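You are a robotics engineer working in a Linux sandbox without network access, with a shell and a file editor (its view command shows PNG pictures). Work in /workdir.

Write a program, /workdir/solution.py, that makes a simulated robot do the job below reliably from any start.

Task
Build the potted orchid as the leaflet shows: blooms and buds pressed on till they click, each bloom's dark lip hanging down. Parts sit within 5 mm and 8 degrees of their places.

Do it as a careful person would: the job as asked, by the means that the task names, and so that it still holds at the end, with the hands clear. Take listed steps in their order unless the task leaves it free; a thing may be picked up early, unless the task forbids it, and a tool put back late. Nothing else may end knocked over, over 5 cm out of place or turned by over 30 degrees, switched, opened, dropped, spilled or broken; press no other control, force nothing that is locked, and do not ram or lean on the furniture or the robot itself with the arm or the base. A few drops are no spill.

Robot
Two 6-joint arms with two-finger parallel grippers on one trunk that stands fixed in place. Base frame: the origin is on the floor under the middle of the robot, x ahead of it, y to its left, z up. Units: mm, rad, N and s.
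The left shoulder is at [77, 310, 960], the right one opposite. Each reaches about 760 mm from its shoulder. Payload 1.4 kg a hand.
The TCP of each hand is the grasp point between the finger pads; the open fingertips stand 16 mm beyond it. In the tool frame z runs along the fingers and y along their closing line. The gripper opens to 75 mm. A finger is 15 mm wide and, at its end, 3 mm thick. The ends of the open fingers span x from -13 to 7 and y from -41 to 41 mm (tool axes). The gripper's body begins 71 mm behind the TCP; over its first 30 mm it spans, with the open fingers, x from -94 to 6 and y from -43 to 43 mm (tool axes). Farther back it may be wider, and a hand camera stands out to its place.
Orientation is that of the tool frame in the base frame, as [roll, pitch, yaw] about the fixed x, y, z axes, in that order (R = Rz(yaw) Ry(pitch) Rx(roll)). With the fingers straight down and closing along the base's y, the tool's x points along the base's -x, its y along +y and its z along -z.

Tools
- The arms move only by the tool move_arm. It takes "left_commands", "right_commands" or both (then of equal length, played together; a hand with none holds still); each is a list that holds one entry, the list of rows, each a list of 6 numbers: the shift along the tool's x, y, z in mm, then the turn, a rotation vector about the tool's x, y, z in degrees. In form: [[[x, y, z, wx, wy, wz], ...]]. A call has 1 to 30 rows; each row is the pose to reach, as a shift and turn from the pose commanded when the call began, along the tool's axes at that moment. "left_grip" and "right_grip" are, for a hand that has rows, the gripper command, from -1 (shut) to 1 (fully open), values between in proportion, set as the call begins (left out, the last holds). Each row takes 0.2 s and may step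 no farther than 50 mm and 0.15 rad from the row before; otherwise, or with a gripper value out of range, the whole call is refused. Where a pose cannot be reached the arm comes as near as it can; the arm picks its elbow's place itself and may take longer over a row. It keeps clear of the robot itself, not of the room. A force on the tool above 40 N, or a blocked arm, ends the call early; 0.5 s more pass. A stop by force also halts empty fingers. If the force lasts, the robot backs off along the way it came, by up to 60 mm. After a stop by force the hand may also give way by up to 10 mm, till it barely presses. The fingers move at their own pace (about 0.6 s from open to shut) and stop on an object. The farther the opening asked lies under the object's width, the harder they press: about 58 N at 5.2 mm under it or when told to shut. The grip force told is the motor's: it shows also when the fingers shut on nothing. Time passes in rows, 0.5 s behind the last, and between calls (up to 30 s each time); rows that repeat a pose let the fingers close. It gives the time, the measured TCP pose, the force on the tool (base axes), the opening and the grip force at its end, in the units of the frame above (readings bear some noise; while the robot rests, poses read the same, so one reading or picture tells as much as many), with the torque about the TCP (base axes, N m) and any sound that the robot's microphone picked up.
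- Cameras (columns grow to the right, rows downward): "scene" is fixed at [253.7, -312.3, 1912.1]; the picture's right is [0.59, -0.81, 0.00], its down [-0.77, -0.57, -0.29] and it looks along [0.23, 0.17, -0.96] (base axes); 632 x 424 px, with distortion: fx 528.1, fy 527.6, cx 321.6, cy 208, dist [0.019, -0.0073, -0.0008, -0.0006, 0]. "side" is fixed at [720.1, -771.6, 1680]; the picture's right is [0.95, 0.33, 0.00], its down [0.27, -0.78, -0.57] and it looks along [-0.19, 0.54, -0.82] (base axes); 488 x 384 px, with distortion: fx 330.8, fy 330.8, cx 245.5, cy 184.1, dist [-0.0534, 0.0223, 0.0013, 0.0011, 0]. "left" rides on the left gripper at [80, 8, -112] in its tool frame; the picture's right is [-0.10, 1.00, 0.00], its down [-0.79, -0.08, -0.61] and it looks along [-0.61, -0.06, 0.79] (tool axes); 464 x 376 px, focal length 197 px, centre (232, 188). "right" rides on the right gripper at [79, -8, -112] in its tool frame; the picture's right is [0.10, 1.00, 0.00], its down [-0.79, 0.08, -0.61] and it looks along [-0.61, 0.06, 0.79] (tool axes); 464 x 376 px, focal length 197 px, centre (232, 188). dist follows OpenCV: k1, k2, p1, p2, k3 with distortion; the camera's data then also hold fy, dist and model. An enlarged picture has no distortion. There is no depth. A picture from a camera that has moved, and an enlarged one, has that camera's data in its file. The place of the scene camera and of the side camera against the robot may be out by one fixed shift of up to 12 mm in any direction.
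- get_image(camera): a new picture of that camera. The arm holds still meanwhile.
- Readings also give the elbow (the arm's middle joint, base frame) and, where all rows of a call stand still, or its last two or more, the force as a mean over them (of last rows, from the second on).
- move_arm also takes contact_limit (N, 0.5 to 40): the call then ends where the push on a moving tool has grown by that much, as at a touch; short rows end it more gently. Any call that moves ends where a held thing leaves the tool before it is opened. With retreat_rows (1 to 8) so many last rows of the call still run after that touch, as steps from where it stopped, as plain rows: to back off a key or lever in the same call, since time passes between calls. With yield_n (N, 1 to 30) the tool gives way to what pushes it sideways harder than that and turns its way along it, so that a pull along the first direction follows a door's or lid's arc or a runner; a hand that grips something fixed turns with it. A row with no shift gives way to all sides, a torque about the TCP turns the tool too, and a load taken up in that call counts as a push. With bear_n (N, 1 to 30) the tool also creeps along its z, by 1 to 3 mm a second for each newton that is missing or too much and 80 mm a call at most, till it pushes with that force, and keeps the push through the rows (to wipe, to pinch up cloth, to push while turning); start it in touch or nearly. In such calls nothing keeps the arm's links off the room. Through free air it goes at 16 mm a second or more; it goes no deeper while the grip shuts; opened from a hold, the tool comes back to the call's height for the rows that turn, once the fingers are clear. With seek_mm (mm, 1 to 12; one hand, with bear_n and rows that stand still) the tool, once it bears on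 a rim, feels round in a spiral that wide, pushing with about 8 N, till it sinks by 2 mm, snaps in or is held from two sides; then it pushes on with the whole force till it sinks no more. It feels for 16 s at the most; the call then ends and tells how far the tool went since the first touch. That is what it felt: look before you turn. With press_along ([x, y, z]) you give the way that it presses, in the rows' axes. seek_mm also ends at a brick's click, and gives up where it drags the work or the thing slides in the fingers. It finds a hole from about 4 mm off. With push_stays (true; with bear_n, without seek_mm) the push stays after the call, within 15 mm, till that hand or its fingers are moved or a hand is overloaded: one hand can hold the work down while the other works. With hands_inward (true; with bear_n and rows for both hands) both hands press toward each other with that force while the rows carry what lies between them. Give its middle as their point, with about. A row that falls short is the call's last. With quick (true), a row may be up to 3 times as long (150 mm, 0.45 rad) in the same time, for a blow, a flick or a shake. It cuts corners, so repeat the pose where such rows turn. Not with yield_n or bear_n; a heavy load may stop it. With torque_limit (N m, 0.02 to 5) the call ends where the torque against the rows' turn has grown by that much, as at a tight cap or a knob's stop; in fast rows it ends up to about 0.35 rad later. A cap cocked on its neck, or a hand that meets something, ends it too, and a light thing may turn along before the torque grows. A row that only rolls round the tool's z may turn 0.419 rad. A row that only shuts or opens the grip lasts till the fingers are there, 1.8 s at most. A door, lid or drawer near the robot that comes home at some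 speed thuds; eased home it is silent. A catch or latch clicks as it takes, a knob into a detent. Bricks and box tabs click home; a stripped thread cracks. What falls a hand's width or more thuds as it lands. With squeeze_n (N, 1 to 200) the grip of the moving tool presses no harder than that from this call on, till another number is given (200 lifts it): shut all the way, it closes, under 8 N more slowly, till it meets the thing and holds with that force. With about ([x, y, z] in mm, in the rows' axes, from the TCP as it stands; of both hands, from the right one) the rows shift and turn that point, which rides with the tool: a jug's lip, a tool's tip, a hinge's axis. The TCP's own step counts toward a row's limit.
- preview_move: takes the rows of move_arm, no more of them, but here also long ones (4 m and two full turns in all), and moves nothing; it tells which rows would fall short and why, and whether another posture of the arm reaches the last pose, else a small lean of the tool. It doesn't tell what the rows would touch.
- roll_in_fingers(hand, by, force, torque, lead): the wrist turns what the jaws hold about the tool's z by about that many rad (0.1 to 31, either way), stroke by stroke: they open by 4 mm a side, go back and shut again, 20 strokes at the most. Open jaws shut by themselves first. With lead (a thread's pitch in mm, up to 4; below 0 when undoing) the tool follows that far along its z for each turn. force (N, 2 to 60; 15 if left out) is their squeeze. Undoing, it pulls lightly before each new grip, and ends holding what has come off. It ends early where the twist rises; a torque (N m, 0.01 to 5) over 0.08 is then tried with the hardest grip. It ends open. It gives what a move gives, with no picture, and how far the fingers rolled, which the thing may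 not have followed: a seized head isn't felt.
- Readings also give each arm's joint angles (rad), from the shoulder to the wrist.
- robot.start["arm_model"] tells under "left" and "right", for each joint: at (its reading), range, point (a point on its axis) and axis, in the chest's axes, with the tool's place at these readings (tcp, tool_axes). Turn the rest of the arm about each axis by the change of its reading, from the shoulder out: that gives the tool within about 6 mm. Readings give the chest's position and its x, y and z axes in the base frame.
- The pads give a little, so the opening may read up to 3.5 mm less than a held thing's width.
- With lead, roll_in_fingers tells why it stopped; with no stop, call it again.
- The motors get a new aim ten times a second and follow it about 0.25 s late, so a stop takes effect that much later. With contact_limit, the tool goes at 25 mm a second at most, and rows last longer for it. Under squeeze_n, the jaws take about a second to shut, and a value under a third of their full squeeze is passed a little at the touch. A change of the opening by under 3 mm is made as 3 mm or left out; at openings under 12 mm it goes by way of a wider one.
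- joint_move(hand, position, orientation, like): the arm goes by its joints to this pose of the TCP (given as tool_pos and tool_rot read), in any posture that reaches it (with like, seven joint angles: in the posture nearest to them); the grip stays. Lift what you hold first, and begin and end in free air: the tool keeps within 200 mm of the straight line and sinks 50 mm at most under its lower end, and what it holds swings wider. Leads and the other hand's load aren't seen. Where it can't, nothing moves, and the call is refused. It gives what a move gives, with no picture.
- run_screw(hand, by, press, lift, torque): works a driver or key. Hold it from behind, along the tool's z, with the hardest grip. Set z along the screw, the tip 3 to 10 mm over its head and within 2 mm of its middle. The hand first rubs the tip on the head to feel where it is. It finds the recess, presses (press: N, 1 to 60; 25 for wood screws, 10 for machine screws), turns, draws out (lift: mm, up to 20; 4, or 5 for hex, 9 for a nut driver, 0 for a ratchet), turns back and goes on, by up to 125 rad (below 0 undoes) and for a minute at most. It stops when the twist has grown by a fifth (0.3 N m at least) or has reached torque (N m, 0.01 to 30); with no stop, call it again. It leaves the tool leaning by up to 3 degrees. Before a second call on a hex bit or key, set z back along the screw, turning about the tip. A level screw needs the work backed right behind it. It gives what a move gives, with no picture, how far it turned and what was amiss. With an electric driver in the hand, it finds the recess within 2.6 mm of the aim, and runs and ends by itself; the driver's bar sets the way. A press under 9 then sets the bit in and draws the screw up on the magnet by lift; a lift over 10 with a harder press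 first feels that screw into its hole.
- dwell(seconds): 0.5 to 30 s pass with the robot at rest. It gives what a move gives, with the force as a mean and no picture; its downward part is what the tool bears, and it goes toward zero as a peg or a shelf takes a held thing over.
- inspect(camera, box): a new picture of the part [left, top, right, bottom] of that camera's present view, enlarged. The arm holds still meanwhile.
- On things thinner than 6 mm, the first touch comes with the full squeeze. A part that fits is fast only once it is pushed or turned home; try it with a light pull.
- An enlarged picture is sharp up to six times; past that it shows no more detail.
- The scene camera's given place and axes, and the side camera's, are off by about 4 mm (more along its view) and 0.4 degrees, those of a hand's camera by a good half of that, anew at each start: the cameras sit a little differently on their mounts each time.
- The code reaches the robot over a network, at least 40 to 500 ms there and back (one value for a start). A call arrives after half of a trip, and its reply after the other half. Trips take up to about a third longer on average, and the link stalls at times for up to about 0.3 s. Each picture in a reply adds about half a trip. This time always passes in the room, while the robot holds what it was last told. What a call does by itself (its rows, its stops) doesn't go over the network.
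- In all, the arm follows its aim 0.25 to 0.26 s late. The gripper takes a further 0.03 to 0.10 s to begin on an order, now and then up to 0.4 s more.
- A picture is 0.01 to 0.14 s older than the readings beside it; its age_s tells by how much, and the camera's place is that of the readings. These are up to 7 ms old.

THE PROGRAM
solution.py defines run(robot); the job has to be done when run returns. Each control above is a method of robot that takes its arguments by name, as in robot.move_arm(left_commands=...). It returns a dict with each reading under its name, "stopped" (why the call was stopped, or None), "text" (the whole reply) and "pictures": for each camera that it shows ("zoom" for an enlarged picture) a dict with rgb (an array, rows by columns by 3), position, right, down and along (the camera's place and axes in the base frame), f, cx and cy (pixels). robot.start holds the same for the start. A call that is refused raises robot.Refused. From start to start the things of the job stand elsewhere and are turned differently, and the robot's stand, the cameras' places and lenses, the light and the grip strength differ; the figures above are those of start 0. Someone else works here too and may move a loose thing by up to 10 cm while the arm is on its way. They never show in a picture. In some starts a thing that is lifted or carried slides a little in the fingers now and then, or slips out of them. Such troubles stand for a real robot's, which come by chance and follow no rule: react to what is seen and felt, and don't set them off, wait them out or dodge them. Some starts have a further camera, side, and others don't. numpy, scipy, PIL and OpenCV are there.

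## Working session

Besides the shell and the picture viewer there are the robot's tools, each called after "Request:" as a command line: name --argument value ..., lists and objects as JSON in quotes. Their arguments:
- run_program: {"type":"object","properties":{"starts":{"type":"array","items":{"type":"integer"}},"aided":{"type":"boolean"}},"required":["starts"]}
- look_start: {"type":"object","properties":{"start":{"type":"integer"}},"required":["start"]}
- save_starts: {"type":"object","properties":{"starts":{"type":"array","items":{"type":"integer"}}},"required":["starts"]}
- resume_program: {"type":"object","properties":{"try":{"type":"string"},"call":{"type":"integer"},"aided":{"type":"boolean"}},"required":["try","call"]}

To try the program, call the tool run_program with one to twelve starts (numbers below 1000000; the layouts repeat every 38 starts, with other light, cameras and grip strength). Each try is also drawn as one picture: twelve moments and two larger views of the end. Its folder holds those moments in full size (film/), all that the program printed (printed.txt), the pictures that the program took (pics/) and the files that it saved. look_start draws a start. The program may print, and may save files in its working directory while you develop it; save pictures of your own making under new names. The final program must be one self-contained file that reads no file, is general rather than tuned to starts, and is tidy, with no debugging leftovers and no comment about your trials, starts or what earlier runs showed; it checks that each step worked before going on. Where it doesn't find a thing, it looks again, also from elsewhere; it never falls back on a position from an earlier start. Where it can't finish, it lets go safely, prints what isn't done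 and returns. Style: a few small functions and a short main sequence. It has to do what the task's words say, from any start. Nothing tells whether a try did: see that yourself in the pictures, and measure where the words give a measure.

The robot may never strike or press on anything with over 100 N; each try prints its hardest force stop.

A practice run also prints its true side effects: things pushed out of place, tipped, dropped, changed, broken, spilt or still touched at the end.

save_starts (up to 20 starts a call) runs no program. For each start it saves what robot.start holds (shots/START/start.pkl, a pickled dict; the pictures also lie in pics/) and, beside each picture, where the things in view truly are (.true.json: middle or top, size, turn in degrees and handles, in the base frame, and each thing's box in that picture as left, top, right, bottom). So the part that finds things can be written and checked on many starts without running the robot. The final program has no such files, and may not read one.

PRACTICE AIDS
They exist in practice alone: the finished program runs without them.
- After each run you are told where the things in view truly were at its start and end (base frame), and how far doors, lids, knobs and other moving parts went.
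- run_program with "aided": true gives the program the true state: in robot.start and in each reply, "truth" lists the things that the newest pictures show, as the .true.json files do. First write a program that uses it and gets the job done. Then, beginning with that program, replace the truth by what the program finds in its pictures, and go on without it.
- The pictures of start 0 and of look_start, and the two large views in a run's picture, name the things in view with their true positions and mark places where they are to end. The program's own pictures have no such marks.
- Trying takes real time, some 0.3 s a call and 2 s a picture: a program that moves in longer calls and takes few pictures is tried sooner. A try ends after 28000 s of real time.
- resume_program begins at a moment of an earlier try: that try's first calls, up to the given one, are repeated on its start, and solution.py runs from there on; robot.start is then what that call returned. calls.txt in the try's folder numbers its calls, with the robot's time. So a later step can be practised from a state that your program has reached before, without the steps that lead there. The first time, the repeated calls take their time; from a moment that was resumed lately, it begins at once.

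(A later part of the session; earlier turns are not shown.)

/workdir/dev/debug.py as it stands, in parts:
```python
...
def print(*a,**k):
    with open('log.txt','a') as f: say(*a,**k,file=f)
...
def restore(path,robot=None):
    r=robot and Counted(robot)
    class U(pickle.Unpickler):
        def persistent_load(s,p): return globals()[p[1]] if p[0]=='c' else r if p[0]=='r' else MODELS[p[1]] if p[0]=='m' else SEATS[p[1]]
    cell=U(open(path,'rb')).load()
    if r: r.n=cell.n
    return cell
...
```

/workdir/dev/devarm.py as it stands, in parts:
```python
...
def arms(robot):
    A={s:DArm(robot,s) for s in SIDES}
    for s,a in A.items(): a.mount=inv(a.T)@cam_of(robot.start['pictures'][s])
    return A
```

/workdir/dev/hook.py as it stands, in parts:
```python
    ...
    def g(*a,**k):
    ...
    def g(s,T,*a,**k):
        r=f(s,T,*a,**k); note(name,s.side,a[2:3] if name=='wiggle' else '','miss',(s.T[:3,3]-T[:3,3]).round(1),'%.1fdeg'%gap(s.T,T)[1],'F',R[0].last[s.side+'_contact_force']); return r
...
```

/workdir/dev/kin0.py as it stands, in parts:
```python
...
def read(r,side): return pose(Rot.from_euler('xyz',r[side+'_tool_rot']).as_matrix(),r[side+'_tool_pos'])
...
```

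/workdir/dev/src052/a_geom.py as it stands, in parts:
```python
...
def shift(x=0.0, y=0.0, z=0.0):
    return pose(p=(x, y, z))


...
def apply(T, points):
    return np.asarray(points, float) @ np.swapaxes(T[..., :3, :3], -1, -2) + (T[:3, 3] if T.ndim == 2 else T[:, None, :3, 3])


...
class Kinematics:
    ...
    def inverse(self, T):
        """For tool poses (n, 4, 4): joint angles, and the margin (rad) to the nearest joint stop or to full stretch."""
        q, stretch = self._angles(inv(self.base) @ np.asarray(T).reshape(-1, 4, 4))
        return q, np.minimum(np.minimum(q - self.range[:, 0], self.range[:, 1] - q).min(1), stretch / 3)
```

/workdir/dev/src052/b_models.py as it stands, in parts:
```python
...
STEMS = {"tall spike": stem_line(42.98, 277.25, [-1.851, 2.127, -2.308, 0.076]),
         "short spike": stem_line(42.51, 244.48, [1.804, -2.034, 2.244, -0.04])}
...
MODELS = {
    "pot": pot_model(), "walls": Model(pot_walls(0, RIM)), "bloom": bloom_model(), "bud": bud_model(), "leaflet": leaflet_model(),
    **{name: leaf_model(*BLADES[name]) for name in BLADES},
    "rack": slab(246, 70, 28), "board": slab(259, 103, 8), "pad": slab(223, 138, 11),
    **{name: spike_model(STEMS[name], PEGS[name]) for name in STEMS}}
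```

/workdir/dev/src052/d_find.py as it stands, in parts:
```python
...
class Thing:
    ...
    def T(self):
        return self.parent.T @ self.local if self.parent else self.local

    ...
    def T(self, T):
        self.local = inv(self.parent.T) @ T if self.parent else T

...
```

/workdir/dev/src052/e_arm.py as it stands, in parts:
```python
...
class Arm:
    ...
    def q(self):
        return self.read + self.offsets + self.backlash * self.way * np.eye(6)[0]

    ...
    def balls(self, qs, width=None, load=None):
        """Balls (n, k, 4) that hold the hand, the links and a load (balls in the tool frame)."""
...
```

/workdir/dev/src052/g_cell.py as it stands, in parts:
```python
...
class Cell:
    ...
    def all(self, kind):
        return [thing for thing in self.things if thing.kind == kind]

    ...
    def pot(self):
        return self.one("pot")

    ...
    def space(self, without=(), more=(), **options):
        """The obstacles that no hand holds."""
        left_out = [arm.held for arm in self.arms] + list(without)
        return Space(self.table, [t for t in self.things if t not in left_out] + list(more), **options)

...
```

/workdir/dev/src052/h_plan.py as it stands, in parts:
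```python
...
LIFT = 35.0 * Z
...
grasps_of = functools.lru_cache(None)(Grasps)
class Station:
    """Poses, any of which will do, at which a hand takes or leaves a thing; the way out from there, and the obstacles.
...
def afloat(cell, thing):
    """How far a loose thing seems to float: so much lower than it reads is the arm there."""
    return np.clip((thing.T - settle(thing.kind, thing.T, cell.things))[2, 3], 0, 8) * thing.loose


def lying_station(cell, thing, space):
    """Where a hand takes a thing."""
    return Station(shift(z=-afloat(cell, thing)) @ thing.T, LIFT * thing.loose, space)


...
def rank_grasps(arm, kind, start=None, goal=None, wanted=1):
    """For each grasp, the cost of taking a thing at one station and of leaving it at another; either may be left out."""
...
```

View /workdir/dev/ends052.png

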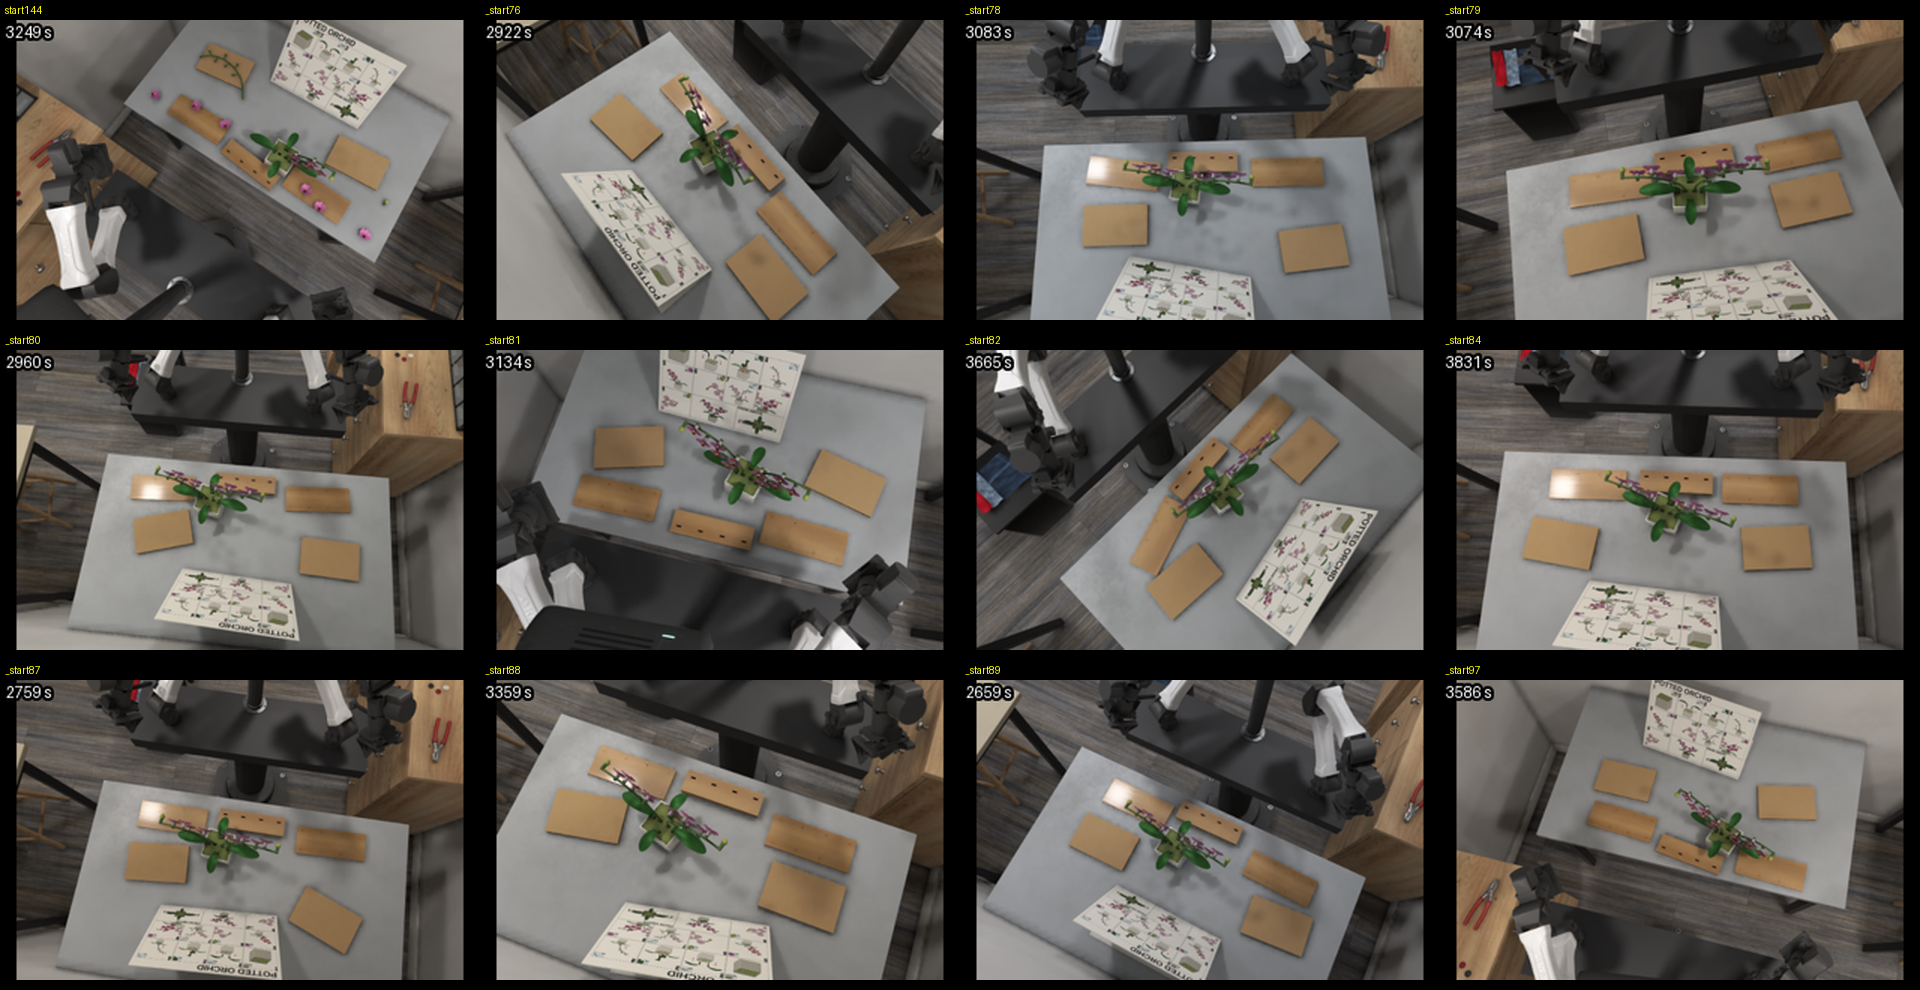

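```bash
cd /workdir
for r in runs/052_*; do echo $r snaps $(grep -c "heard: .*snap" $r/log.txt) pops $(grep -c "heard: .*pop" $r/log.txt) thuds $(grep -c "heard: .*thud" $r/log.txt) $(awk '/^\[.*review/{f=1} f&&/ -> \[/{print $3}' $r/log.txt | tr '\n' ' '); done; grep -n "move_aside\|rake\|TROUBLE\|CHECKPOINT\|find_stopover\| -> \[\|lay_down\|hand_over\| grasp " runs/052_start144/log.txt | sed -n 1,140p | cut -c1-130
```

```text
runs/052_start144 snaps 6 pops 0 thuds 0 [-0.9,2.4] [-0.1,2.1] [0.4,2.6] [1.2,1.9] [0.7,0.4] [0.4,1.1] [0.5,0.9] [0.2,3.1] [-0.2,2.0] [0.6,1.9] [0.1,0.2] [inf] [inf] [inf] [inf] [inf] [inf] [inf] [inf]
runs/052_start76 snaps 13 pops 0 thuds 0 [-0.6,4.2] [-0.3,2.6] [0.2,2.9] [0.0,1.9] [0.7,1.8] [0.9,0.5] [0.7,0.4] [0.5,0.6] [0.7,1.6] [0.5,0.5] [0.5,1.7] [0.4,0.3] [2.0,1.6] [0.7,0.5] [0.5,1.2] [0.1,0.4] [0.6,0.4] [0.3,0.8] [0.0,0.3]
runs/052_start78 snaps 13 pops 0 thuds 0 [-0.8,2.3] [0.2,2.4] [0.0,2.3] [0.5,2.4] [1.1,1.5] [-0.0,1.5] [0.6,0.8] [0.6,0.8] [0.5,0.2] [0.5,0.6] [0.6,0.4] [0.3,0.5] [0.4,0.9] [0.4,2.1] [0.4,0.9] [0.1,0.7] [0.6,0.9] [0.5,1.2] [0.3,0.7]
runs/052_start79 snaps 13 pops 0 thuds 0 [-1.1,2.0] [0.2,2.2] [-0.2,2.7] [0.4,1.9] [0.8,1.8] [0.1,0.9] [0.4,1.2] [0.5,0.5] [0.6,1.2] [0.6,0.9] [0.6,0.4] [0.3,0.4] [0.4,1.3] [0.8,1.5] [0.4,0.5] [0.4,2.1] [0.3,0.9] [0.3,0.6] [0.6,0.2]
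runs/052_start80 snaps 13 pops 0 thuds 0 [-1.1,2.1] [0.1,2.1] [0.5,2.6] [0.9,2.4] [0.1,1.6] [0.1,1.2] [0.6,1.2] [0.3,0.4] [0.5,0.5] [0.6,1.3] [0.6,0.4] [0.2,0.2] [1.2,1.9] [0.5,1.2] [0.4,1.2] [0.5,0.7] [0.5,0.7] [0.7,1.2] [0.2,0.8]
runs/052_start81 snaps 13 pops 0 thuds 0 [-1.1,2.6] [-0.1,1.9] [-1.7,3.3] [0.9,1.9] [-0.3,1.2] [0.3,2.3] [0.6,1.0] [0.3,0.3] [0.6,1.0] [0.7,0.4] [0.6,0.3] [0.1,0.1] [-0.5,1.0] [1.2,1.8] [0.5,1.4] [0.5,0.9] [0.4,0.7] [0.4,0.6] [0.5,0.4]
runs/052_start82 snaps 13 pops 0 thuds 0 [-0.6,2.2] [-0.0,2.4] [0.7,2.3] [0.6,2.1] [2.4,2.0] [0.7,1.4] [0.5,0.9] [0.1,0.3] [0.4,1.3] [0.4,0.8] [0.6,0.8] [0.2,0.4] [0.4,0.8] [0.8,2.4] [0.4,0.5] [0.5,0.4] [0.3,1.1] [0.1,0.7] [0.2,0.4]
runs/052_start84 snaps 13 pops 0 thuds 1 [-1.5,2.0] [0.3,2.0] [1.7,6.8] [0.8,2.1] [0.1,1.9] [0.2,1.0] [0.7,0.7] [0.2,0.8] [0.5,1.5] [0.5,0.7] [0.6,1.6] [0.1,0.4] [1.0,0.6] [0.8,1.2] [0.5,1.4] [0.4,0.6] [0.5,0.4] [0.7,1.0] [0.1,0.2]
runs/052_start87 snaps 13 pops 0 thuds 0 [-1.1,1.5] [-0.0,2.6] [0.8,1.8] [0.4,2.4] [0.4,1.6] [0.7,0.7] [0.5,0.5] [-0.1,0.5] [0.6,1.3] [0.1,0.7] [0.7,0.7] [0.0,0.4] [1.7,1.5] [0.9,1.0] [0.4,0.5] [1.0,1.5] [0.3,1.3] [0.8,1.8] [0.2,1.1]
runs/052_start88 snaps 13 pops 0 thuds 0 [-0.6,3.1] [-0.2,2.9] [0.2,7.9] [1.1,2.1] [-0.5,1.4] [0.2,3.1] [0.6,1.8] [0.5,3.5] [0.4,1.0] [0.7,0.8] [0.6,0.7] [-0.2,0.5] [0.7,2.5] [1.0,2.8] [0.4,0.8] [0.5,0.5] [0.6,0.7] [0.8,1.5] [0.3,0.8] [-0.1,2.5]
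runs/052_start89 snaps 13 pops 0 thuds 0 [0.2,2.9] [-1.1,2.3] [1.1,0.2] [0.6,2.0] [-0.3,1.5] [0.9,1.4] [0.3,2.0] [0.1,1.9] [0.4,1.8] [0.4,0.9] [0.6,0.4] [0.3,0.3] [0.8,0.9] [1.1,1.4] [0.8,1.5] [0.2,0.5] [0.4,1.9] [0.6,1.1] [0.1,0.5]
runs/052_start97 snaps 13 pops 0 thuds 0 [-1.3,2.4] [-0.0,1.8] [0.1,2.8] [0.8,1.9] [1.8,1.8] [0.5,1.4] [0.1,1.0] [0.7,1.3] [0.5,1.2] [0.5,0.7] [0.6,1.1] [3.2,1.5] [2.3,1.5] [-0.1,1.4] [0.4,1.3] [0.6,0.9] [0.1,0.6] [0.1,0.5] [2.1,1.7] [left] [0.3,1.3]
1:CHECKPOINT c_prepare call 0 t 0 pics 0 cpu 1 real 0
3:CHECKPOINT c_calibrate call 11 t 8 pics 9 cpu 8 real 30
5:CHECKPOINT c_place_pot call 57 t 162 pics 29 cpu 27 real 185
10:  [57|161] find_stopover bloom@[ 474 -124  758] S[ 534. -182.  946.]
11:   [57|161] -> [1.4,S[493. 323. 748.]] cpu 9.7
12:  [57|161] move_aside bloom@[ 474 -124  758] S[493. 323. 748.]
15:   [61|202] grasp left bloom@[ 471 -126  759] 3449
23:   [71|221] lay_down left T[493. 323. 748.]
28:  [77|236] find_stopover short leaf@[516 -56 768] S[512. -45. 794.]
29:   [77|236] -> [4.6,S[ 529. -305.  742.]] cpu 2.0
30:  [77|236] move_aside short leaf@[516 -56 768] S[ 529. -305.  742.]
33:   [81|252] grasp right short leaf@[513 -56 771] 976
43:   [90|264] lay_down right T[ 529. -305.  742.]
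48:  [98|281] find_stopover long leaf@[531  13 768] S[540. -79. 794.] [pot@[540 -45 780],long leaf@[540  45 821]]
49:   [98|281] -> [20.0,S[ 556. -399.  740.]] cpu 4.7
50:  [98|281] move_aside long leaf@[531  13 768] S[ 556. -399.  740.]
53:   [103|301] grasp right long leaf@[530  15 771] 45
63:   [112|314] lay_down right T[ 556. -399.  740.]
68:  [118|330] find_stopover bloom@[ 547 -128  758] S[ 534. -182.  946.]
69:   [118|330] -> [2.0,S[486. 254. 748.]] cpu 8.5
70:  [118|330] move_aside bloom@[ 547 -128  758] S[486. 254. 748.]
73:   [122|350] grasp left bloom@[ 546 -129  757] 2965
81:   [130|363] lay_down left T[486. 254. 748.]
86:  [136|379] find_stopover tall spike@[748 344 759] S[540. -31. 781.]
87:   [136|379] -> [inf] cpu 1.8
88:  [136|379] move_aside tall spike@[748 344 759]
91:   [140|409] rake tall spike@[744 350 764]
94:    [144|425] grasp right long leaf@[518 151 771] 39
104:    [154|442] hand_over right S[786. 233. 747.]
106:      [154|442] -> [T[ 536. -137.  896.],2518] cpu 0.2
110:     [159|453] grasp left long leaf@[561 -74 880] 2518
121:    [176|493] lay_down left T[544. 495. 740.]
127:  [205|546] find_stopover tall spike@[723 363 759] S[540. -31. 781.]
128:   [205|546] -> [inf] cpu 1.9
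129:  [205|546] move_aside tall spike@[723 363 759]
165:CHECKPOINT c_clear_away call 320 t 768 pics 109 cpu 215 real 1463
167: [320|768] find_stopover tall spike@[723 363 759] S[543. -33. 781.]
168:  [320|768] -> [inf] cpu 1.9
169: [320|768] move_aside tall spike@[723 363 759]
172:CHECKPOINT c_build_step00 call 325 t 799 pics 111 cpu 232 real 1510
176: [329|810] grasp right long leaf@[ 595 -349  756] 197
205:  [361|864] -> [-0.8,3.4] cpu 0.3
206:CHECKPOINT c_build_step01 call 361 t 864 pics 126 cpu 236 real 1586
208: [361|864] find_stopover long leaf@[516 438 758] S[541. -81. 796.]
209:  [361|864] -> [20.0,S[ 604. -212.  740.]] cpu 4.7
210: [361|864] move_aside long leaf@[516 438 758] S[ 604. -212.  740.]
213:  [365|879] grasp left long leaf@[516 450 754] 2942
221:  [373|892] lay_down left T[ 604. -212.  740.]
226: [383|919] find_stopover long leaf@[ 565 -177  764] S[541. -81. 796.]
227:  [383|919] -> [3.6,S[ 588. -327.  740.]] cpu 1.9
228: [383|919] move_aside long leaf@[ 565 -177  764] S[ 588. -327.  740.]
231: [390|942] find_stopover long leaf@[ 578 -164  759] S[541. -81. 796.]
232:  [390|942] -> [40.0,S[ 576. -394.  750.]] cpu 10.7
233: [390|942] move_aside long leaf@[ 578 -164  759] S[ 576. -394.  750.]
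236:  [394|962] grasp right long leaf@[ 579 -164  758] 3629
248:  [402|974] lay_down right T[ 576. -394.  750.]
257: [408|987] find_stopover long leaf@[ 580 -334  757] S[541. -81. 796.]
258:  [408|987] -> [40.0,S[ 507. -404.  750.]] cpu 11.3
259: [408|987] move_aside long leaf@[ 580 -334  757] S[ 507. -404.  750.]
262:  [412|1005] grasp right long leaf@[ 581 -340  755] 1479
270:  [422|1023] lay_down right T[ 507. -404.  750.]
275: [428|1038] find_stopover long leaf@[ 564 -426  758] S[541. -81. 796.]
276:  [428|1038] -> [40.0,S[ 568. -327.  740.]] cpu 24.6
277: [428|1038] move_aside long leaf@[ 564 -426  758] S[ 568. -327.  740.]
280:  [432|1071] grasp right long leaf@[ 563 -427  756] 3603
288:  [441|1086] lay_down right T[ 568. -327.  740.]
293: [447|1099] TROUBLE no grasp takes a long leaf to its place
294:build_step: no grasp takes a long leaf to its place
298: [469|1124] find_stopover long leaf@[ 634 -306  750] S[541. -81. 796.]
299:  [469|1124] -> [5.8,S[ 540. -135.  748.]] cpu 2.9
300: [469|1124] move_aside long leaf@[ 634 -306  750] S[ 540. -135.  748.]
303:  [473|1143] grasp right long leaf@[ 629 -308  756] 1316
311:  [481|1156] lay_down right T[ 540. -135.  748.]
312:   [481|1156] TROUBLE a place is beyond the right arm's reach
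319: [483|1159] lay_down right T[ 520. -264.  748.]
326: [510|1200] find_stopover long leaf@[ 584 -257  757] S[541. -81. 796.]
327:  [510|1200] -> [20.0,S[535. 133. 740.]] cpu 3.0
328: [510|1200] move_aside long leaf@[ 584 -257  757] S[535. 133. 740.]
331:  [514|1218] grasp right long leaf@[ 581 -260  758] 192
339:  [522|1231] lay_down right T[535. 133. 740.]
344: [529|1247] find_stopover long leaf@[596 134 762] S[541. -81. 796.]
345:  [529|1247] -> [20.0,S[517. 495. 740.]] cpu 5.7
346: [529|1247] move_aside long leaf@[596 134 762] S[517. 495. 740.]
350:  [535|1274] grasp left long leaf@[595 136 750] 192
358:  [543|1291] lay_down left T[517. 495. 740.]
363: [549|1306] find_stopover long leaf@[561 456 752] S[541. -81. 796.]
364:  [549|1306] -> [20.0,S[540. 132. 740.]] cpu 7.0
365: [549|1306] move_aside long leaf@[561 456 752] S[540. 132. 740.]
368:  [553|1323] grasp left long leaf@[561 457 752] 978
376:  [561|1336] lay_down left T[540. 132. 740.]
381: [567|1351] find_stopover long leaf@[600 149 749] S[541. -81. 796.]
382:  [567|1351] -> [20.0,S[465. 507. 740.]] cpu 6.3
383: [567|1351] move_aside long leaf@[600 149 749] S[465. 507. 740.]
386:  [571|1367] grasp left long leaf@[602 146 746] 2551
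394:  [581|1386] lay_down left T[465. 507. 740.]
399: [587|1400] find_stopover long leaf@[501 457 750] S[541. -81. 796.]
400:  [587|1400] -> [40.0,S[482. 369. 740.]] cpu 7.0
401: [587|1400] move_aside long leaf@[501 457 750] S[482. 369. 740.]
404:  [591|1418] grasp left long leaf@[499 458 757] 429
412:  [600|1433] lay_down left T[482. 369. 740.]
417: [609|1455] TROUBLE no grasp takes a long leaf to its place
418:build_step: no grasp takes a long leaf to its place
422: [630|1476] find_stopover long leaf@[502 416 758] S[541. -81. 796.]
423:  [630|1476] -> [20.0,S[ 481. -129.  740.]] cpu 13.3
424: [630|1476] move_aside long leaf@[502 416 758] S[ 481. -129.  740.]
427:  [634|1508] grasp left long leaf@[503 426 754] 346
435:  [642|1521] lay_down left T[ 481. -129.  740.]
440: [650|1540] find_stopover long leaf@[ 548 -147  758] S[541. -81. 796.]
441:  [650|1540] -> [6.2,S[ 582. -383.  740.]] cpu 2.5
442: [650|1540] move_aside long leaf@[ 548 -147  758] S[ 582. -383.  740.]
445:  [656|1563] grasp right long leaf@[ 538 -147  754] 2567
453:  [664|1576] lay_down right T[ 582. -383.  740.]
460: [676|1601] grasp right long leaf@[ 546 -433  752] 955
532:  [759|1731] -> [0.3,2.1] cpu 0.1
533:CHECKPOINT c_build_step02 call 759 t 1732 pics 276 cpu 419 real 2669
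537: [765|1750] grasp right short leaf@[485  77 774] 976
571:  [805|1826] -> [0.5,1.7] cpu 0.3
572:CHECKPOINT c_build_step03 call 805 t 1826 pics 294 cpu 432 real 2804
577: [809|1834] find_stopover short leaf@[ 517 -366  755] S[513. -47. 796.]
578:  [809|1834] -> [5.7,S[ 545. -405.  742.]] cpu 1.7
579: [809|1834] move_aside short leaf@[ 517 -366  755] S[ 545. -405.  742.]
582:  [813|1850] grasp right short leaf@[ 518 -366  755] 1694
590:  [821|1863] lay_down right T[ 545. -405.  742.]
597: [831|1885] grasp right short leaf@[ 502 -397  750] 939
632:  [869|1951] -> [0.8,1.7] cpu 0.1
633:CHECKPOINT c_build_step04 call 869 t 1952 pics 319 cpu 443 real 2944
635: [869|1951] find_stopover tall spike@[723 363 759] S[540. -33. 784.]
636:  [869|1951] -> [inf] cpu 1.5
639: [873|1962] grasp left tall spike@[722 368 760] 57
642:  [880|1974] TROUBLE the fingers missed a tall spike
647: [893|1990] find_stopover tall spike@[730 366 759] S[540. -33. 784.]
648:  [893|1990] -> [inf] cpu 1.6
649: [893|1990] move_aside tall spike@[730 366 759]
652: [897|2012] TROUBLE no hand gets hold of a tall spike
657: [907|2019] find_stopover tall spike@[730 366 759] S[540. -33. 784.]
658:  [907|2019] -> [inf] cpu 1.5
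659: [907|2019] move_aside tall spike@[730 366 759]
662: [912|2039] TROUBLE no hand gets hold of a tall spike
667: [922|2046] find_stopover tall spike@[730 366 759] S[540. -33. 784.]
668:  [922|2046] -> [inf] cpu 1.5
```

```bash
cd /workdir; export OMP_NUM_THREADS=1 OPENBLAS_NUM_THREADS=1; sed -n '114,132p;167,171p;636,642p' runs/052_start144/log.txt | cut -c1-170; cat > dev/f76.py <<'E'
exec(open('/workdir/dev/common.py').read())
cell=restore('runs/052_start144/c_build_step04.pkl'); t=cell.all('tall spike')[0]; g=grasps_of(t.kind); arm=cell.arms[0]
print('root',apply(t.T,STEMS[t.kind][0]),'tip',apply(t.T,STEMS[t.kind][-1]),'afloat',afloat(cell,t), 'pad',[(p.T[:3,3],p.T[:3,0]) for p in cell.all('pad')], MODELS['pad'].vertices.max(0))
for dx in 0,6,12,18,24:
    st=Station(shift(dx)@lying_station(cell,t,None).poses,LIFT,cell.space(without=[t]))
    c=rank_grasps(arm,t.kind,st,wanted=100); ks=np.argsort(c)[:min(6,np.isfinite(c).sum())]
    print(dx,np.isfinite(c).sum())
    for k in ks:
        P=st.poses[0]@g.T[k]; q,m=arm.kin.inverse(P); b=arm.balls(q[0],g.opening[k])[0]
        print('   ',k,c[k].round(2),'P',P[:3,3].round(),'z',P[:3,2],'y',P[:3,1],'margin',m,'q',q[0],'lowest',(b[:,2]-b[:,3]).min().round(1))
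E
python dev/f76.py; grep -n "^87[5-9]\|^880" runs/052_start144/calls.txt | cut -c1-400
```

```text
      [167|468] take left long leaf tcp in thing [78.   0.3 55.6] z [-0.86 -0.   -0.5 ] y [ 0. -1. -0.] tilt 80
     [169|472] check_hold left
      [170|472] locate True long leaf 0.53 [-0.5 -0.6 -0.2  0.1  0.4  0.6]
    [171|478] check_hold left
     [172|478] locate True long leaf 0.46 [ 0.4 -0.1  0.1 -0.2 -0.2 -0.2]
    [176|493] find_spare_place left
     [176|493] -> T[544. 495. 740.] cpu 10.0
    [176|493] lay_down left T[544. 495. 740.]
     [177|507] check_hold left
      [178|507] locate True long leaf 0.50 [ 0.2  0.  -2.7  0.1 -1.4  0.1]
     [179|510] enter left  miss [-0.1  0.3 -0.6] 0.4deg F [1.8, 0.3, 3.4]
     [179|510] release left
    [182|515] search
  [205|546] find_stopover tall spike@[723 363 759] S[540. -31. 781.]
   [205|546] -> [inf] cpu 1.9
  [205|546] move_aside tall spike@[723 363 759]
   [205|546] examine left tall spike@[723 363 759]
    [210|576] locate True tall spike 0.94 [-7.7 -2.4  4.9  0.8  0.1 -0.3]
 [210|576] drag_pot
 [320|768] find_stopover tall spike@[723 363 759] S[543. -33. 781.]
  [320|768] -> [inf] cpu 1.9
 [320|768] move_aside tall spike@[723 363 759]
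  [320|768] examine left tall spike@[723 363 759]
   [325|799] locate True tall spike 0.94 [-7.6 -2.7  4.8  0.8  0.1 -0.4]
  [869|1951] -> [inf] cpu 1.5
 [869|1951] examine left tall spike@[723 363 759] T[698. 242. 759.]
  [873|1962] locate True tall spike 0.95 [-4.4  2.4  0.3  0.4  0.1  0.5]
 [873|1962] grasp left tall spike@[722 368 760] 57
  [876|1967] approach left  miss [-0.5  0.3 -0.3] 0.3deg F [-16.4, 4.3, 3.0]
  [878|1971] enter left  miss [ 6.8 -0.5  7.6] 1.2deg F [-16.1, 2.4, 4.5]
  [880|1974] TROUBLE the fingers missed a tall spike
root [705.9  247.07 754.06] tip [749.39 482.38 754.04] afloat 0.0 pad [(array([ 705.26, -309.62,  740.  ]), array([1.  , 0.06, 0.  ])), (array([770.43, 371.29, 740.  ]), array([1.  , 0.07, 0.  ]))] [ 69.  111.5  11. ]
0 2
    57 1.96 P [698. 242. 759.] z [ 0.68  0.43 -0.59] y [-0.53  0.85 -0.  ] margin [0.06] q [0.2  1.44 0.56 0.33 2.16 0.52] lowest 743.0
    56 2.14 P [695. 240. 762.] z [ 0.68  0.43 -0.59] y [-0.53  0.85 -0.  ] margin [0.08] q [0.21 1.41 0.62 0.31 2.16 0.52] lowest 745.6
6 0
12 0
18 0
24 0
875:875 1965.5 s move_arm
876:876 1967.8 s move_arm
877:877 1970.0 s move_arm
878:878 1971.1 s move_arm
879:879 1972.0 s move_arm
880:880 1974.2 s move_arm
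```

```bash
cd /workdir; sed -n '660,900p' runs/052_start97/log.txt | grep -v "cpu [0-9]\|locate" | cut -c1-140 | awk 'NR<8 || NR>44'
```

```text
  [852|1832] check_hold left
  [853|1832] lay_down left T[499. 199. 753.]
   [854|1836] check_hold left
   [858|1841] enter left  miss [-0.7 -0.1  4.4] 0.6deg F [0.2, 0.9, 9.3]
   [858|1841] release left
 [861|1845] examine right bud@[493 187 764] T[487. 177. 773.]
 [866|1863] grasp right bud@[503 193 755] 1139
  [943|1978]    offset 1.7 11.7 4.7deg [ 0.5  1.6 11.7  4.1 -2.3 19.8]
  [944|1984] wiggle right (0,) miss [1.  1.5 4.8] 1.1deg F [-10.6, -5.4, 1.1]
  [946|1984]    offset 4.9 12.2 6.6deg [-1.   4.8 12.2  6.2 -2.4 19. ]
  [949|1991] approach right  miss [-0.3  2.   5.1] 0.9deg F [-10.3, -5.2, 1.7]
  [951|1991]    offset 4.2 17.2 3.0deg [-1.   4.  17.2  3.   0.7 19.1]
  [954|1998] approach right  miss [1.2 1.2 4.8] 0.9deg F [-11.0, -5.1, 2.4]
  [956|1998]    offset 3.8 15.4 2.3deg [-1.   3.7 15.4  2.3  0.  19. ]
  [959|2004] approach right  miss [1.1 0.7 2.3] 0.4deg F [-11.6, -5.2, 1.0]
  [961|2004]    offset 2.7 16.3 3.0deg [-2.7  0.2 16.3  2.7  1.2 19.5]
  [964|2010] approach right  miss [ 0.   0.2 -0.4] 0.3deg F [-11.7, -5.0, 1.2]
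  [966|2010]    offset 5.1 17.6 3.2deg [-5.  -0.7 17.6  1.6  2.9 20.3]
  [969|2017] approach right  miss [-1.1 -2.4 -5.7] 1.1deg F [-11.0, -4.6, 1.2]
  [971|2017]    offset 8.3 13.3 2.2deg [ 1.3 -8.2 13.3 -0.4  2.2 22.3]
  [974|2024] approach right  miss [-1.1 -0.6 -3.2] 0.6deg F [-12.7, -3.9, 0.4]
  [974|2024]    offset 4.4 11.2 0.6deg [ 1.  -4.3 11.2 -0.6 -0.2 20.1]
  [975|2026] TROUBLE the bud doesn't go in
build_step: the bud doesn't go in
[975|2026] free_hands
 [977|2034] check_hold right
 [978|2034] find_spare_place right
 [978|2034] lay_down right T[ 529. -311.  753.]
  [980|2049] check_hold right
  [982|2052] enter right  miss [-0.3  1.1 -0.6] 0.6deg F [0.6, -1.5, 3.3]
  [982|2052] release right
[986|2061] search
[1006|2072] build_step #11 bud
 [1006|2072] examine left bud@[525 307 755] T[521. 298. 763.]
 [1010|2095] grasp left bud@[521 309 759] 212
  [1013|2100] approach left  miss [-0.2 -0.6  0.1] 0.3deg F [1.1, -0.8, 3.6]
  [1014|2102] enter left  miss [-0.5 -0.2  0.5] 0.2deg F [-7.4, 0.5, 3.0]
  [1016|2104] shut left 25 N width 14.4
  [1016|2104] take left bud tcp in thing [ 6.7 -0.1 24.4] z [-0.5  -0.   -0.86] y [-0.  1. -0.] tilt 50
 [1016|2104] lift left
 [1017|2107] check_hold left
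 [1019|2111] put_in left #11 bud
  [1019|2111] watch right 0.1 False
  [1022|2116]    offset 3.8 13.9 3.1deg [ -0.7   3.7  13.9  -3.2  -2.  119.6]
  [1025|2123] approach left  miss [ 0.1 -0.7 -0.5] 0.2deg F [-10.2, 1.6, -3.4]
  [1027|2123]    offset 6.3 7.5 2.0deg [  5.4   3.1   7.5   0.2   2.4 120.1]
  [1031|2127]    offset 5.1 24.5 9.2deg [  4.5   2.3  24.5   4.7  10.1 120.3]
  [1034|2135] approach left  miss [ 1.1  1.5 -0.5] 0.3deg F [-9.3, 3.4, -2.4]
  [1036|2135]    offset 2.5 10.4 0.5deg [ -1.8   1.7  10.4   0.6   0.1 119.6]
  [1037|2137] approach left  miss [-0.8  0.1  0.3] 0.2deg F [-9.2, 4.5, -2.4]
  [1039|2137]    offset 0.5 11.5 0.5deg [ -0.4   0.3  11.5  -0.    0.6 120.2]
  [1040|2142] wiggle left (0,) miss [ 0.7 -0.2  0. ] 0.3deg F [-7.9, 3.8, -0.8]
  [1042|2142]    offset 0.0 3.9 0.4deg [ -0.   -0.    3.9   0.5  -0.  120.3]
  [1042|2142] pinch #11 bud bud@[605  81 986] 0
   [1042|2142]    offset 0.0 3.9 0.4deg [ -0.   -0.    3.9   0.5  -0.  120.3]
   [1042|2142] TROUBLE no hand gets to pinch the bud
  [1044|2142]    offset 0.5 3.1 0.2deg [ -0.5  -0.1   3.1   0.1   0.3 120.4]
  [1044|2142] ease_off [left,right] #11 bud T[556. -95. 784.]
   [1044|2142]    offset 0.5 3.1 0.2deg [ -0.5  -0.1   3.1   0.1   0.3 120.4]
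  [1044|2142] pinch #11 bud bud@[605  81 986] 1
   [1044|2142]    offset 0.5 3.1 0.2deg [ -0.5  -0.1   3.1   0.1   0.3 120.4]
   [1044|2142] TROUBLE no hand gets to pinch the bud
  [1046|2142]    offset 0.1 3.0 0.2deg [ -0.1   0.    3.    0.2   0.1 120.5]
  [1046|2142] ease_off [left,right] #11 bud T[556. -95. 784.]
   [1046|2142]    offset 0.1 3.0 0.2deg [ -0.1   0.    3.    0.2   0.1 120.5]
  [1046|2142] pinch #11 bud bud@[605  81 986] 2
   [1046|2142]    offset 0.1 3.0 0.2deg [ -0.1   0.    3.    0.2   0.1 120.5]
   [1046|2142] TROUBLE no hand gets to pinch the bud
  [1048|2142]    offset 0.2 2.8 0.1deg [ -0.2   0.1   2.8   0.1   0.1 120.6]
  [1048|2142] ease_off [left,right] #11 bud T[556. -95. 784.]
   [1048|2142]    offset 0.2 2.8 0.1deg [ -0.2   0.1   2.8   0.1   0.1 120.6]
  [1048|2142] pinch #11 bud bud@[605  81 986] 3
   [1048|2142]    offset 0.2 2.8 0.1deg [ -0.2   0.1   2.8   0.1   0.1 120.6]
   [1048|2142] TROUBLE no hand gets to pinch the bud
  [1050|2142]    offset 0.2 2.6 0.4deg [ -0.1   0.2   2.6   0.4   0.2 120.5]
  [1050|2142] ease_off [left,right] #11 bud T[556. -95. 784.]
   [1050|2142]    offset 0.2 2.6 0.4deg [ -0.1   0.2   2.6   0.4   0.2 120.5]
  [1052|2149] release left tall spike@[587  -8 899]
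 [1055|2153] check_seat [left] #11 bud
  [1056|2153]    offset 0.4 2.2 1.7deg [ -0.2  -0.4   2.2   0.8  -1.9 121.3]
 [1056|2153] pinch #11 bud bud@[605  83 986] 0
  [1056|2153]    offset 0.4 2.2 1.7deg [ -0.2  -0.4   2.2   0.8  -1.9 121.3]
  [1061|2162] TROUBLE a place is beyond the left arm's reach
build_step: a place is beyond the left arm's reach
[1061|2162] free_hands
[1064|2175] search
[1084|2186] build_step #11 bud
 [1084|2186] check_seat [] #11 bud
  [1084|2186] watch left 0.1 False
  [1086|2194]    offset 2.3 1.1 2.8deg [  1.9  -1.3   1.1   0.5  -3.3 118.6]
 [1086|2194] pinch #11 bud bud@[607  82 986] 0
  [1086|2194]    offset 2.3 1.1 2.8deg [  1.9  -1.3   1.1   0.5  -3.3 118.6]
  [1086|2194] TROUBLE no hand gets to pinch the bud
build_step: no hand gets to pinch the bud
[1086|2194] free_hands
[1088|2205] search
[1108|2215] build_step #11 bud
 [1108|2215] check_seat [] #11 bud
  [1108|2215] watch left 0.1 False
  [1110|2224]    offset 0.4 2.0 2.7deg [  0.3   0.2   2.   -0.2  -3.2 119.9]
 [1110|2224] pinch #11 bud bud@[607  82 986] 0
  [1110|2224]    offset 0.4 2.0 2.7deg [  0.3   0.2   2.   -0.2  -3.2 119.9]
  [1110|2224] TROUBLE no hand gets to pinch the bud
build_step: no hand gets to pinch the bud
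[1110|2224] free_hands
[1112|2234] search
[1132|2244] build_step #11 bud
 [1132|2244] check_seat [] #11 bud
  [1132|2244] watch left 0.1 False
  [1134|2252]    offset 0.3 1.8 2.8deg [  0.3   0.1   1.8  -0.3  -3.3 120.1]
 [1134|2252] pinch #11 bud bud@[607  81 985] 0
  [1134|2252]    offset 0.3 1.8 2.8deg [  0.3   0.1   1.8  -0.3  -3.3 120.1]
  [1134|2252] TROUBLE no hand gets to pinch the bud
build_step: no hand gets to pinch the bud
[1134|2252] free_hands
[1136|2263] search
[1156|2274] build_step #11 bud
 [1156|2274] check_seat [] #11 bud
  [1156|2274] watch left 0.1 False
  [1158|2282]    offset 0.3 1.8 2.8deg [  0.3   0.1   1.8  -0.2  -3.3 120.1]
 [1158|2282] pinch #11 bud bud@[607  81 986] 0
  [1158|2282]    offset 0.3 1.8 2.8deg [  0.3   0.1   1.8  -0.2  -3.3 120.1]
  [1158|2282] TROUBLE no hand gets to pinch the bud
build_step: no hand gets to pinch the bud
[1158|2282] free_hands
[1160|2292] search
[1180|2303] build_step #11 bud
 [1180|2303] check_seat [] #11 bud
  [1180|2303] watch left 0.1 False
  [1182|2311]    offset 0.3 1.9 2.8deg [  0.3   0.1   1.9  -0.2  -3.3 120. ]
 [1182|2311] pinch #11 bud bud@[607  81 985] 0
  [1182|2311]    offset 0.3 1.9 2.8deg [  0.3   0.1   1.9  -0.2  -3.3 120. ]
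  [1182|2311] TROUBLE no hand gets to pinch the bud
build_step: no hand gets to pinch the bud
[1182|2311] free_hands
[1184|2322] search
[1204|2332] build_step #11 bud
 [1204|2332] check_seat [] #11 bud
  [1204|2332] watch left 0.1 False
```

```bash
cd /workdir; export OMP_NUM_THREADS=1 OPENBLAS_NUM_THREADS=1; tail -32 runs/052_start97/log.txt | cut -c1-140 | grep -v "cpu [0-9]\|locate"; cat > dev/f77.py <<'E'
exec(open('/workdir/dev/common.py').read())
for r in sorted(glob.glob('/workdir/runs/%s_*'%sys.argv[1])):
    out=[]
    for i in range(4,19):
        try: cell=restore(r+'/c_build_step%02d.pkl'%i)
        except Exception: continue
        out.append('%d:%d'%(i,round(np.degrees(np.arctan2(cell.pot.T[1,0],cell.pot.T[0,0])))))
    print(r[-8:],cell.place[:2,3].round(),round(np.degrees(np.arctan2(cell.place[1,0],cell.place[0,0]))),' '.join(out),cell.pot.T[:2,3].round())
E
python dev/f77.py 052; sed -n '640,700p' runs/052_start97/log.txt | grep -v "cpu [0-9]\|locate" | cut -c1-140 | grep -n "build_step\|stopover\|TROUBLE\|put_in\|hand_over\|grasp\|pinch\|shut"
```

```text
 [1717|3531] check_seat [] #18 bud
  [1717|3531] watch right 0.1 False
  [1720|3540] watch left 0.1 False
  [1722|3546]    offset 0.0 0.1 0.5deg [  0.   -0.    0.1  -0.2  -0.6 120.3]
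[1722|3546] build_step #11 bud
 [1722|3546] check_seat [] #11 bud
  [1722|3546] watch left 0.1 False
  [1724|3550]    offset 0.2 2.1 1.7deg [  0.2  -0.    2.1  -0.4  -2.  120.3]
 [1724|3550] pinch #11 bud bud@[600  88 985] 0
  [1724|3550]    offset 0.2 2.1 1.7deg [  0.2  -0.    2.1  -0.4  -2.  120.3]
  [1729|3561] approach left  miss [0.2 0.3 0.7] 0.2deg F [13.7, 3.7, 0.2]
  [1730|3563] enter left  miss [-0.1 -1.   0.1] 0.2deg F [13.8, 3.0, 1.0]
  [1731] TXT heard: snap
  [1732|3566] shut left 34 N width 15.1
 [1734|3569] check_seat [left] #11 bud
  [1735|3569]    offset 0.2 0.3 1.3deg [  0.2   0.1   0.3  -0.9  -1.4 121.3]
[1735|3569] free_hands
The orchid is built.
start144 [540. -45.] 0 4:0 12:0 13:1 14:1 15:1 16:1 17:1 18:1 [541. -50.]
_start76 [ 534. -145.] -10 4:-9 5:-10 6:-10 7:-10 8:-10 9:-10 10:-10 11:-10 12:-10 13:-10 14:-10 15:-10 16:-10 17:-10 18:-10 [ 535. -146.]
_start78 [434. -75.] -10 4:-7 5:-7 6:-7 7:-7 8:-7 9:-7 10:-7 11:-7 12:-7 13:-10 14:-10 15:-10 16:-10 17:-8 18:-8 [430. -68.]
_start79 [508. -85.] -10 4:-10 5:-10 6:-10 7:-10 8:-10 9:-10 10:-10 11:-10 12:-10 13:-11 14:-11 15:-11 16:-11 17:-11 18:-11 [505. -87.]
_start80 [478. -75.] -10 4:-10 5:-9 6:-9 7:-9 8:-9 9:-9 10:-9 11:-9 12:-9 13:-12 14:-12 15:-12 16:-12 17:-12 18:-11 [475. -72.]
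_start81 [450. -75.] -10 4:-9 5:-9 6:-9 7:-11 8:-14 9:-14 10:-15 11:-15 12:-15 13:-18 14:-18 15:-18 16:-18 17:-18 18:-18 [449. -66.]
_start82 [502. -65.] -5 4:-5 5:-5 6:-5 7:-5 8:-5 9:-5 10:-5 11:-5 12:-6 13:-9 14:-9 15:-9 16:-9 17:-9 18:-9 [501. -65.]
_start84 [500. -85.] -10 4:-11 5:-11 6:-11 7:-11 8:-11 9:-12 10:-19 11:-19 12:-25 13:-20 14:-20 15:-20 16:-20 17:-20 18:-20 [501. -79.]
_start87 [498. -45.] -5 4:-6 5:-5 6:-5 7:-5 8:-5 9:-5 10:-5 11:-5 12:-5 13:-7 14:-7 15:-7 16:-7 17:-7 18:-7 [497. -43.]
_start88 [502. -85.] -10 4:-10 5:-10 6:-10 7:-10 8:-16 9:-16 10:-16 11:-16 12:-16 13:-16 14:-16 15:-16 16:-16 17:-16 18:-16 [499. -76.]
_start89 [478. -75.] -5 4:-5 5:-4 6:-4 7:-4 8:-4 9:-4 10:-4 11:-4 12:-4 13:-7 14:-7 15:-7 16:-7 17:-5 18:-5 [472. -74.]
_start97 [ 540. -115.] -10 4:-9 5:-9 6:-9 7:-9 8:-9 9:-13 10:-13 11:-13 12:-17 13:-20 14:-20 15:-20 16:-20 17:-20 18:-20 [ 549. -109.]
1:   [835|1788] shut right 34 N width 25.2
5:[841|1796] build_step #11 bud
6: [841|1796] find_stopover bud@[492 472 747] S[579.  80. 986.]
9:  [845|1820] grasp left bud@[489 478 753] 254
12:   [851|1830] shut left 25 N width 14.5
21: [866|1863] grasp right bud@[503 193 755] 1139
24:  [874|1877] shut right 25 N width 14.5
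28: [877|1886] put_in right #11 bud
37:  [890|1906] pinch #11 bud bud@[573  82 985] 0
39:   [896|1918] TROUBLE a place is beyond the left arm's reach
```

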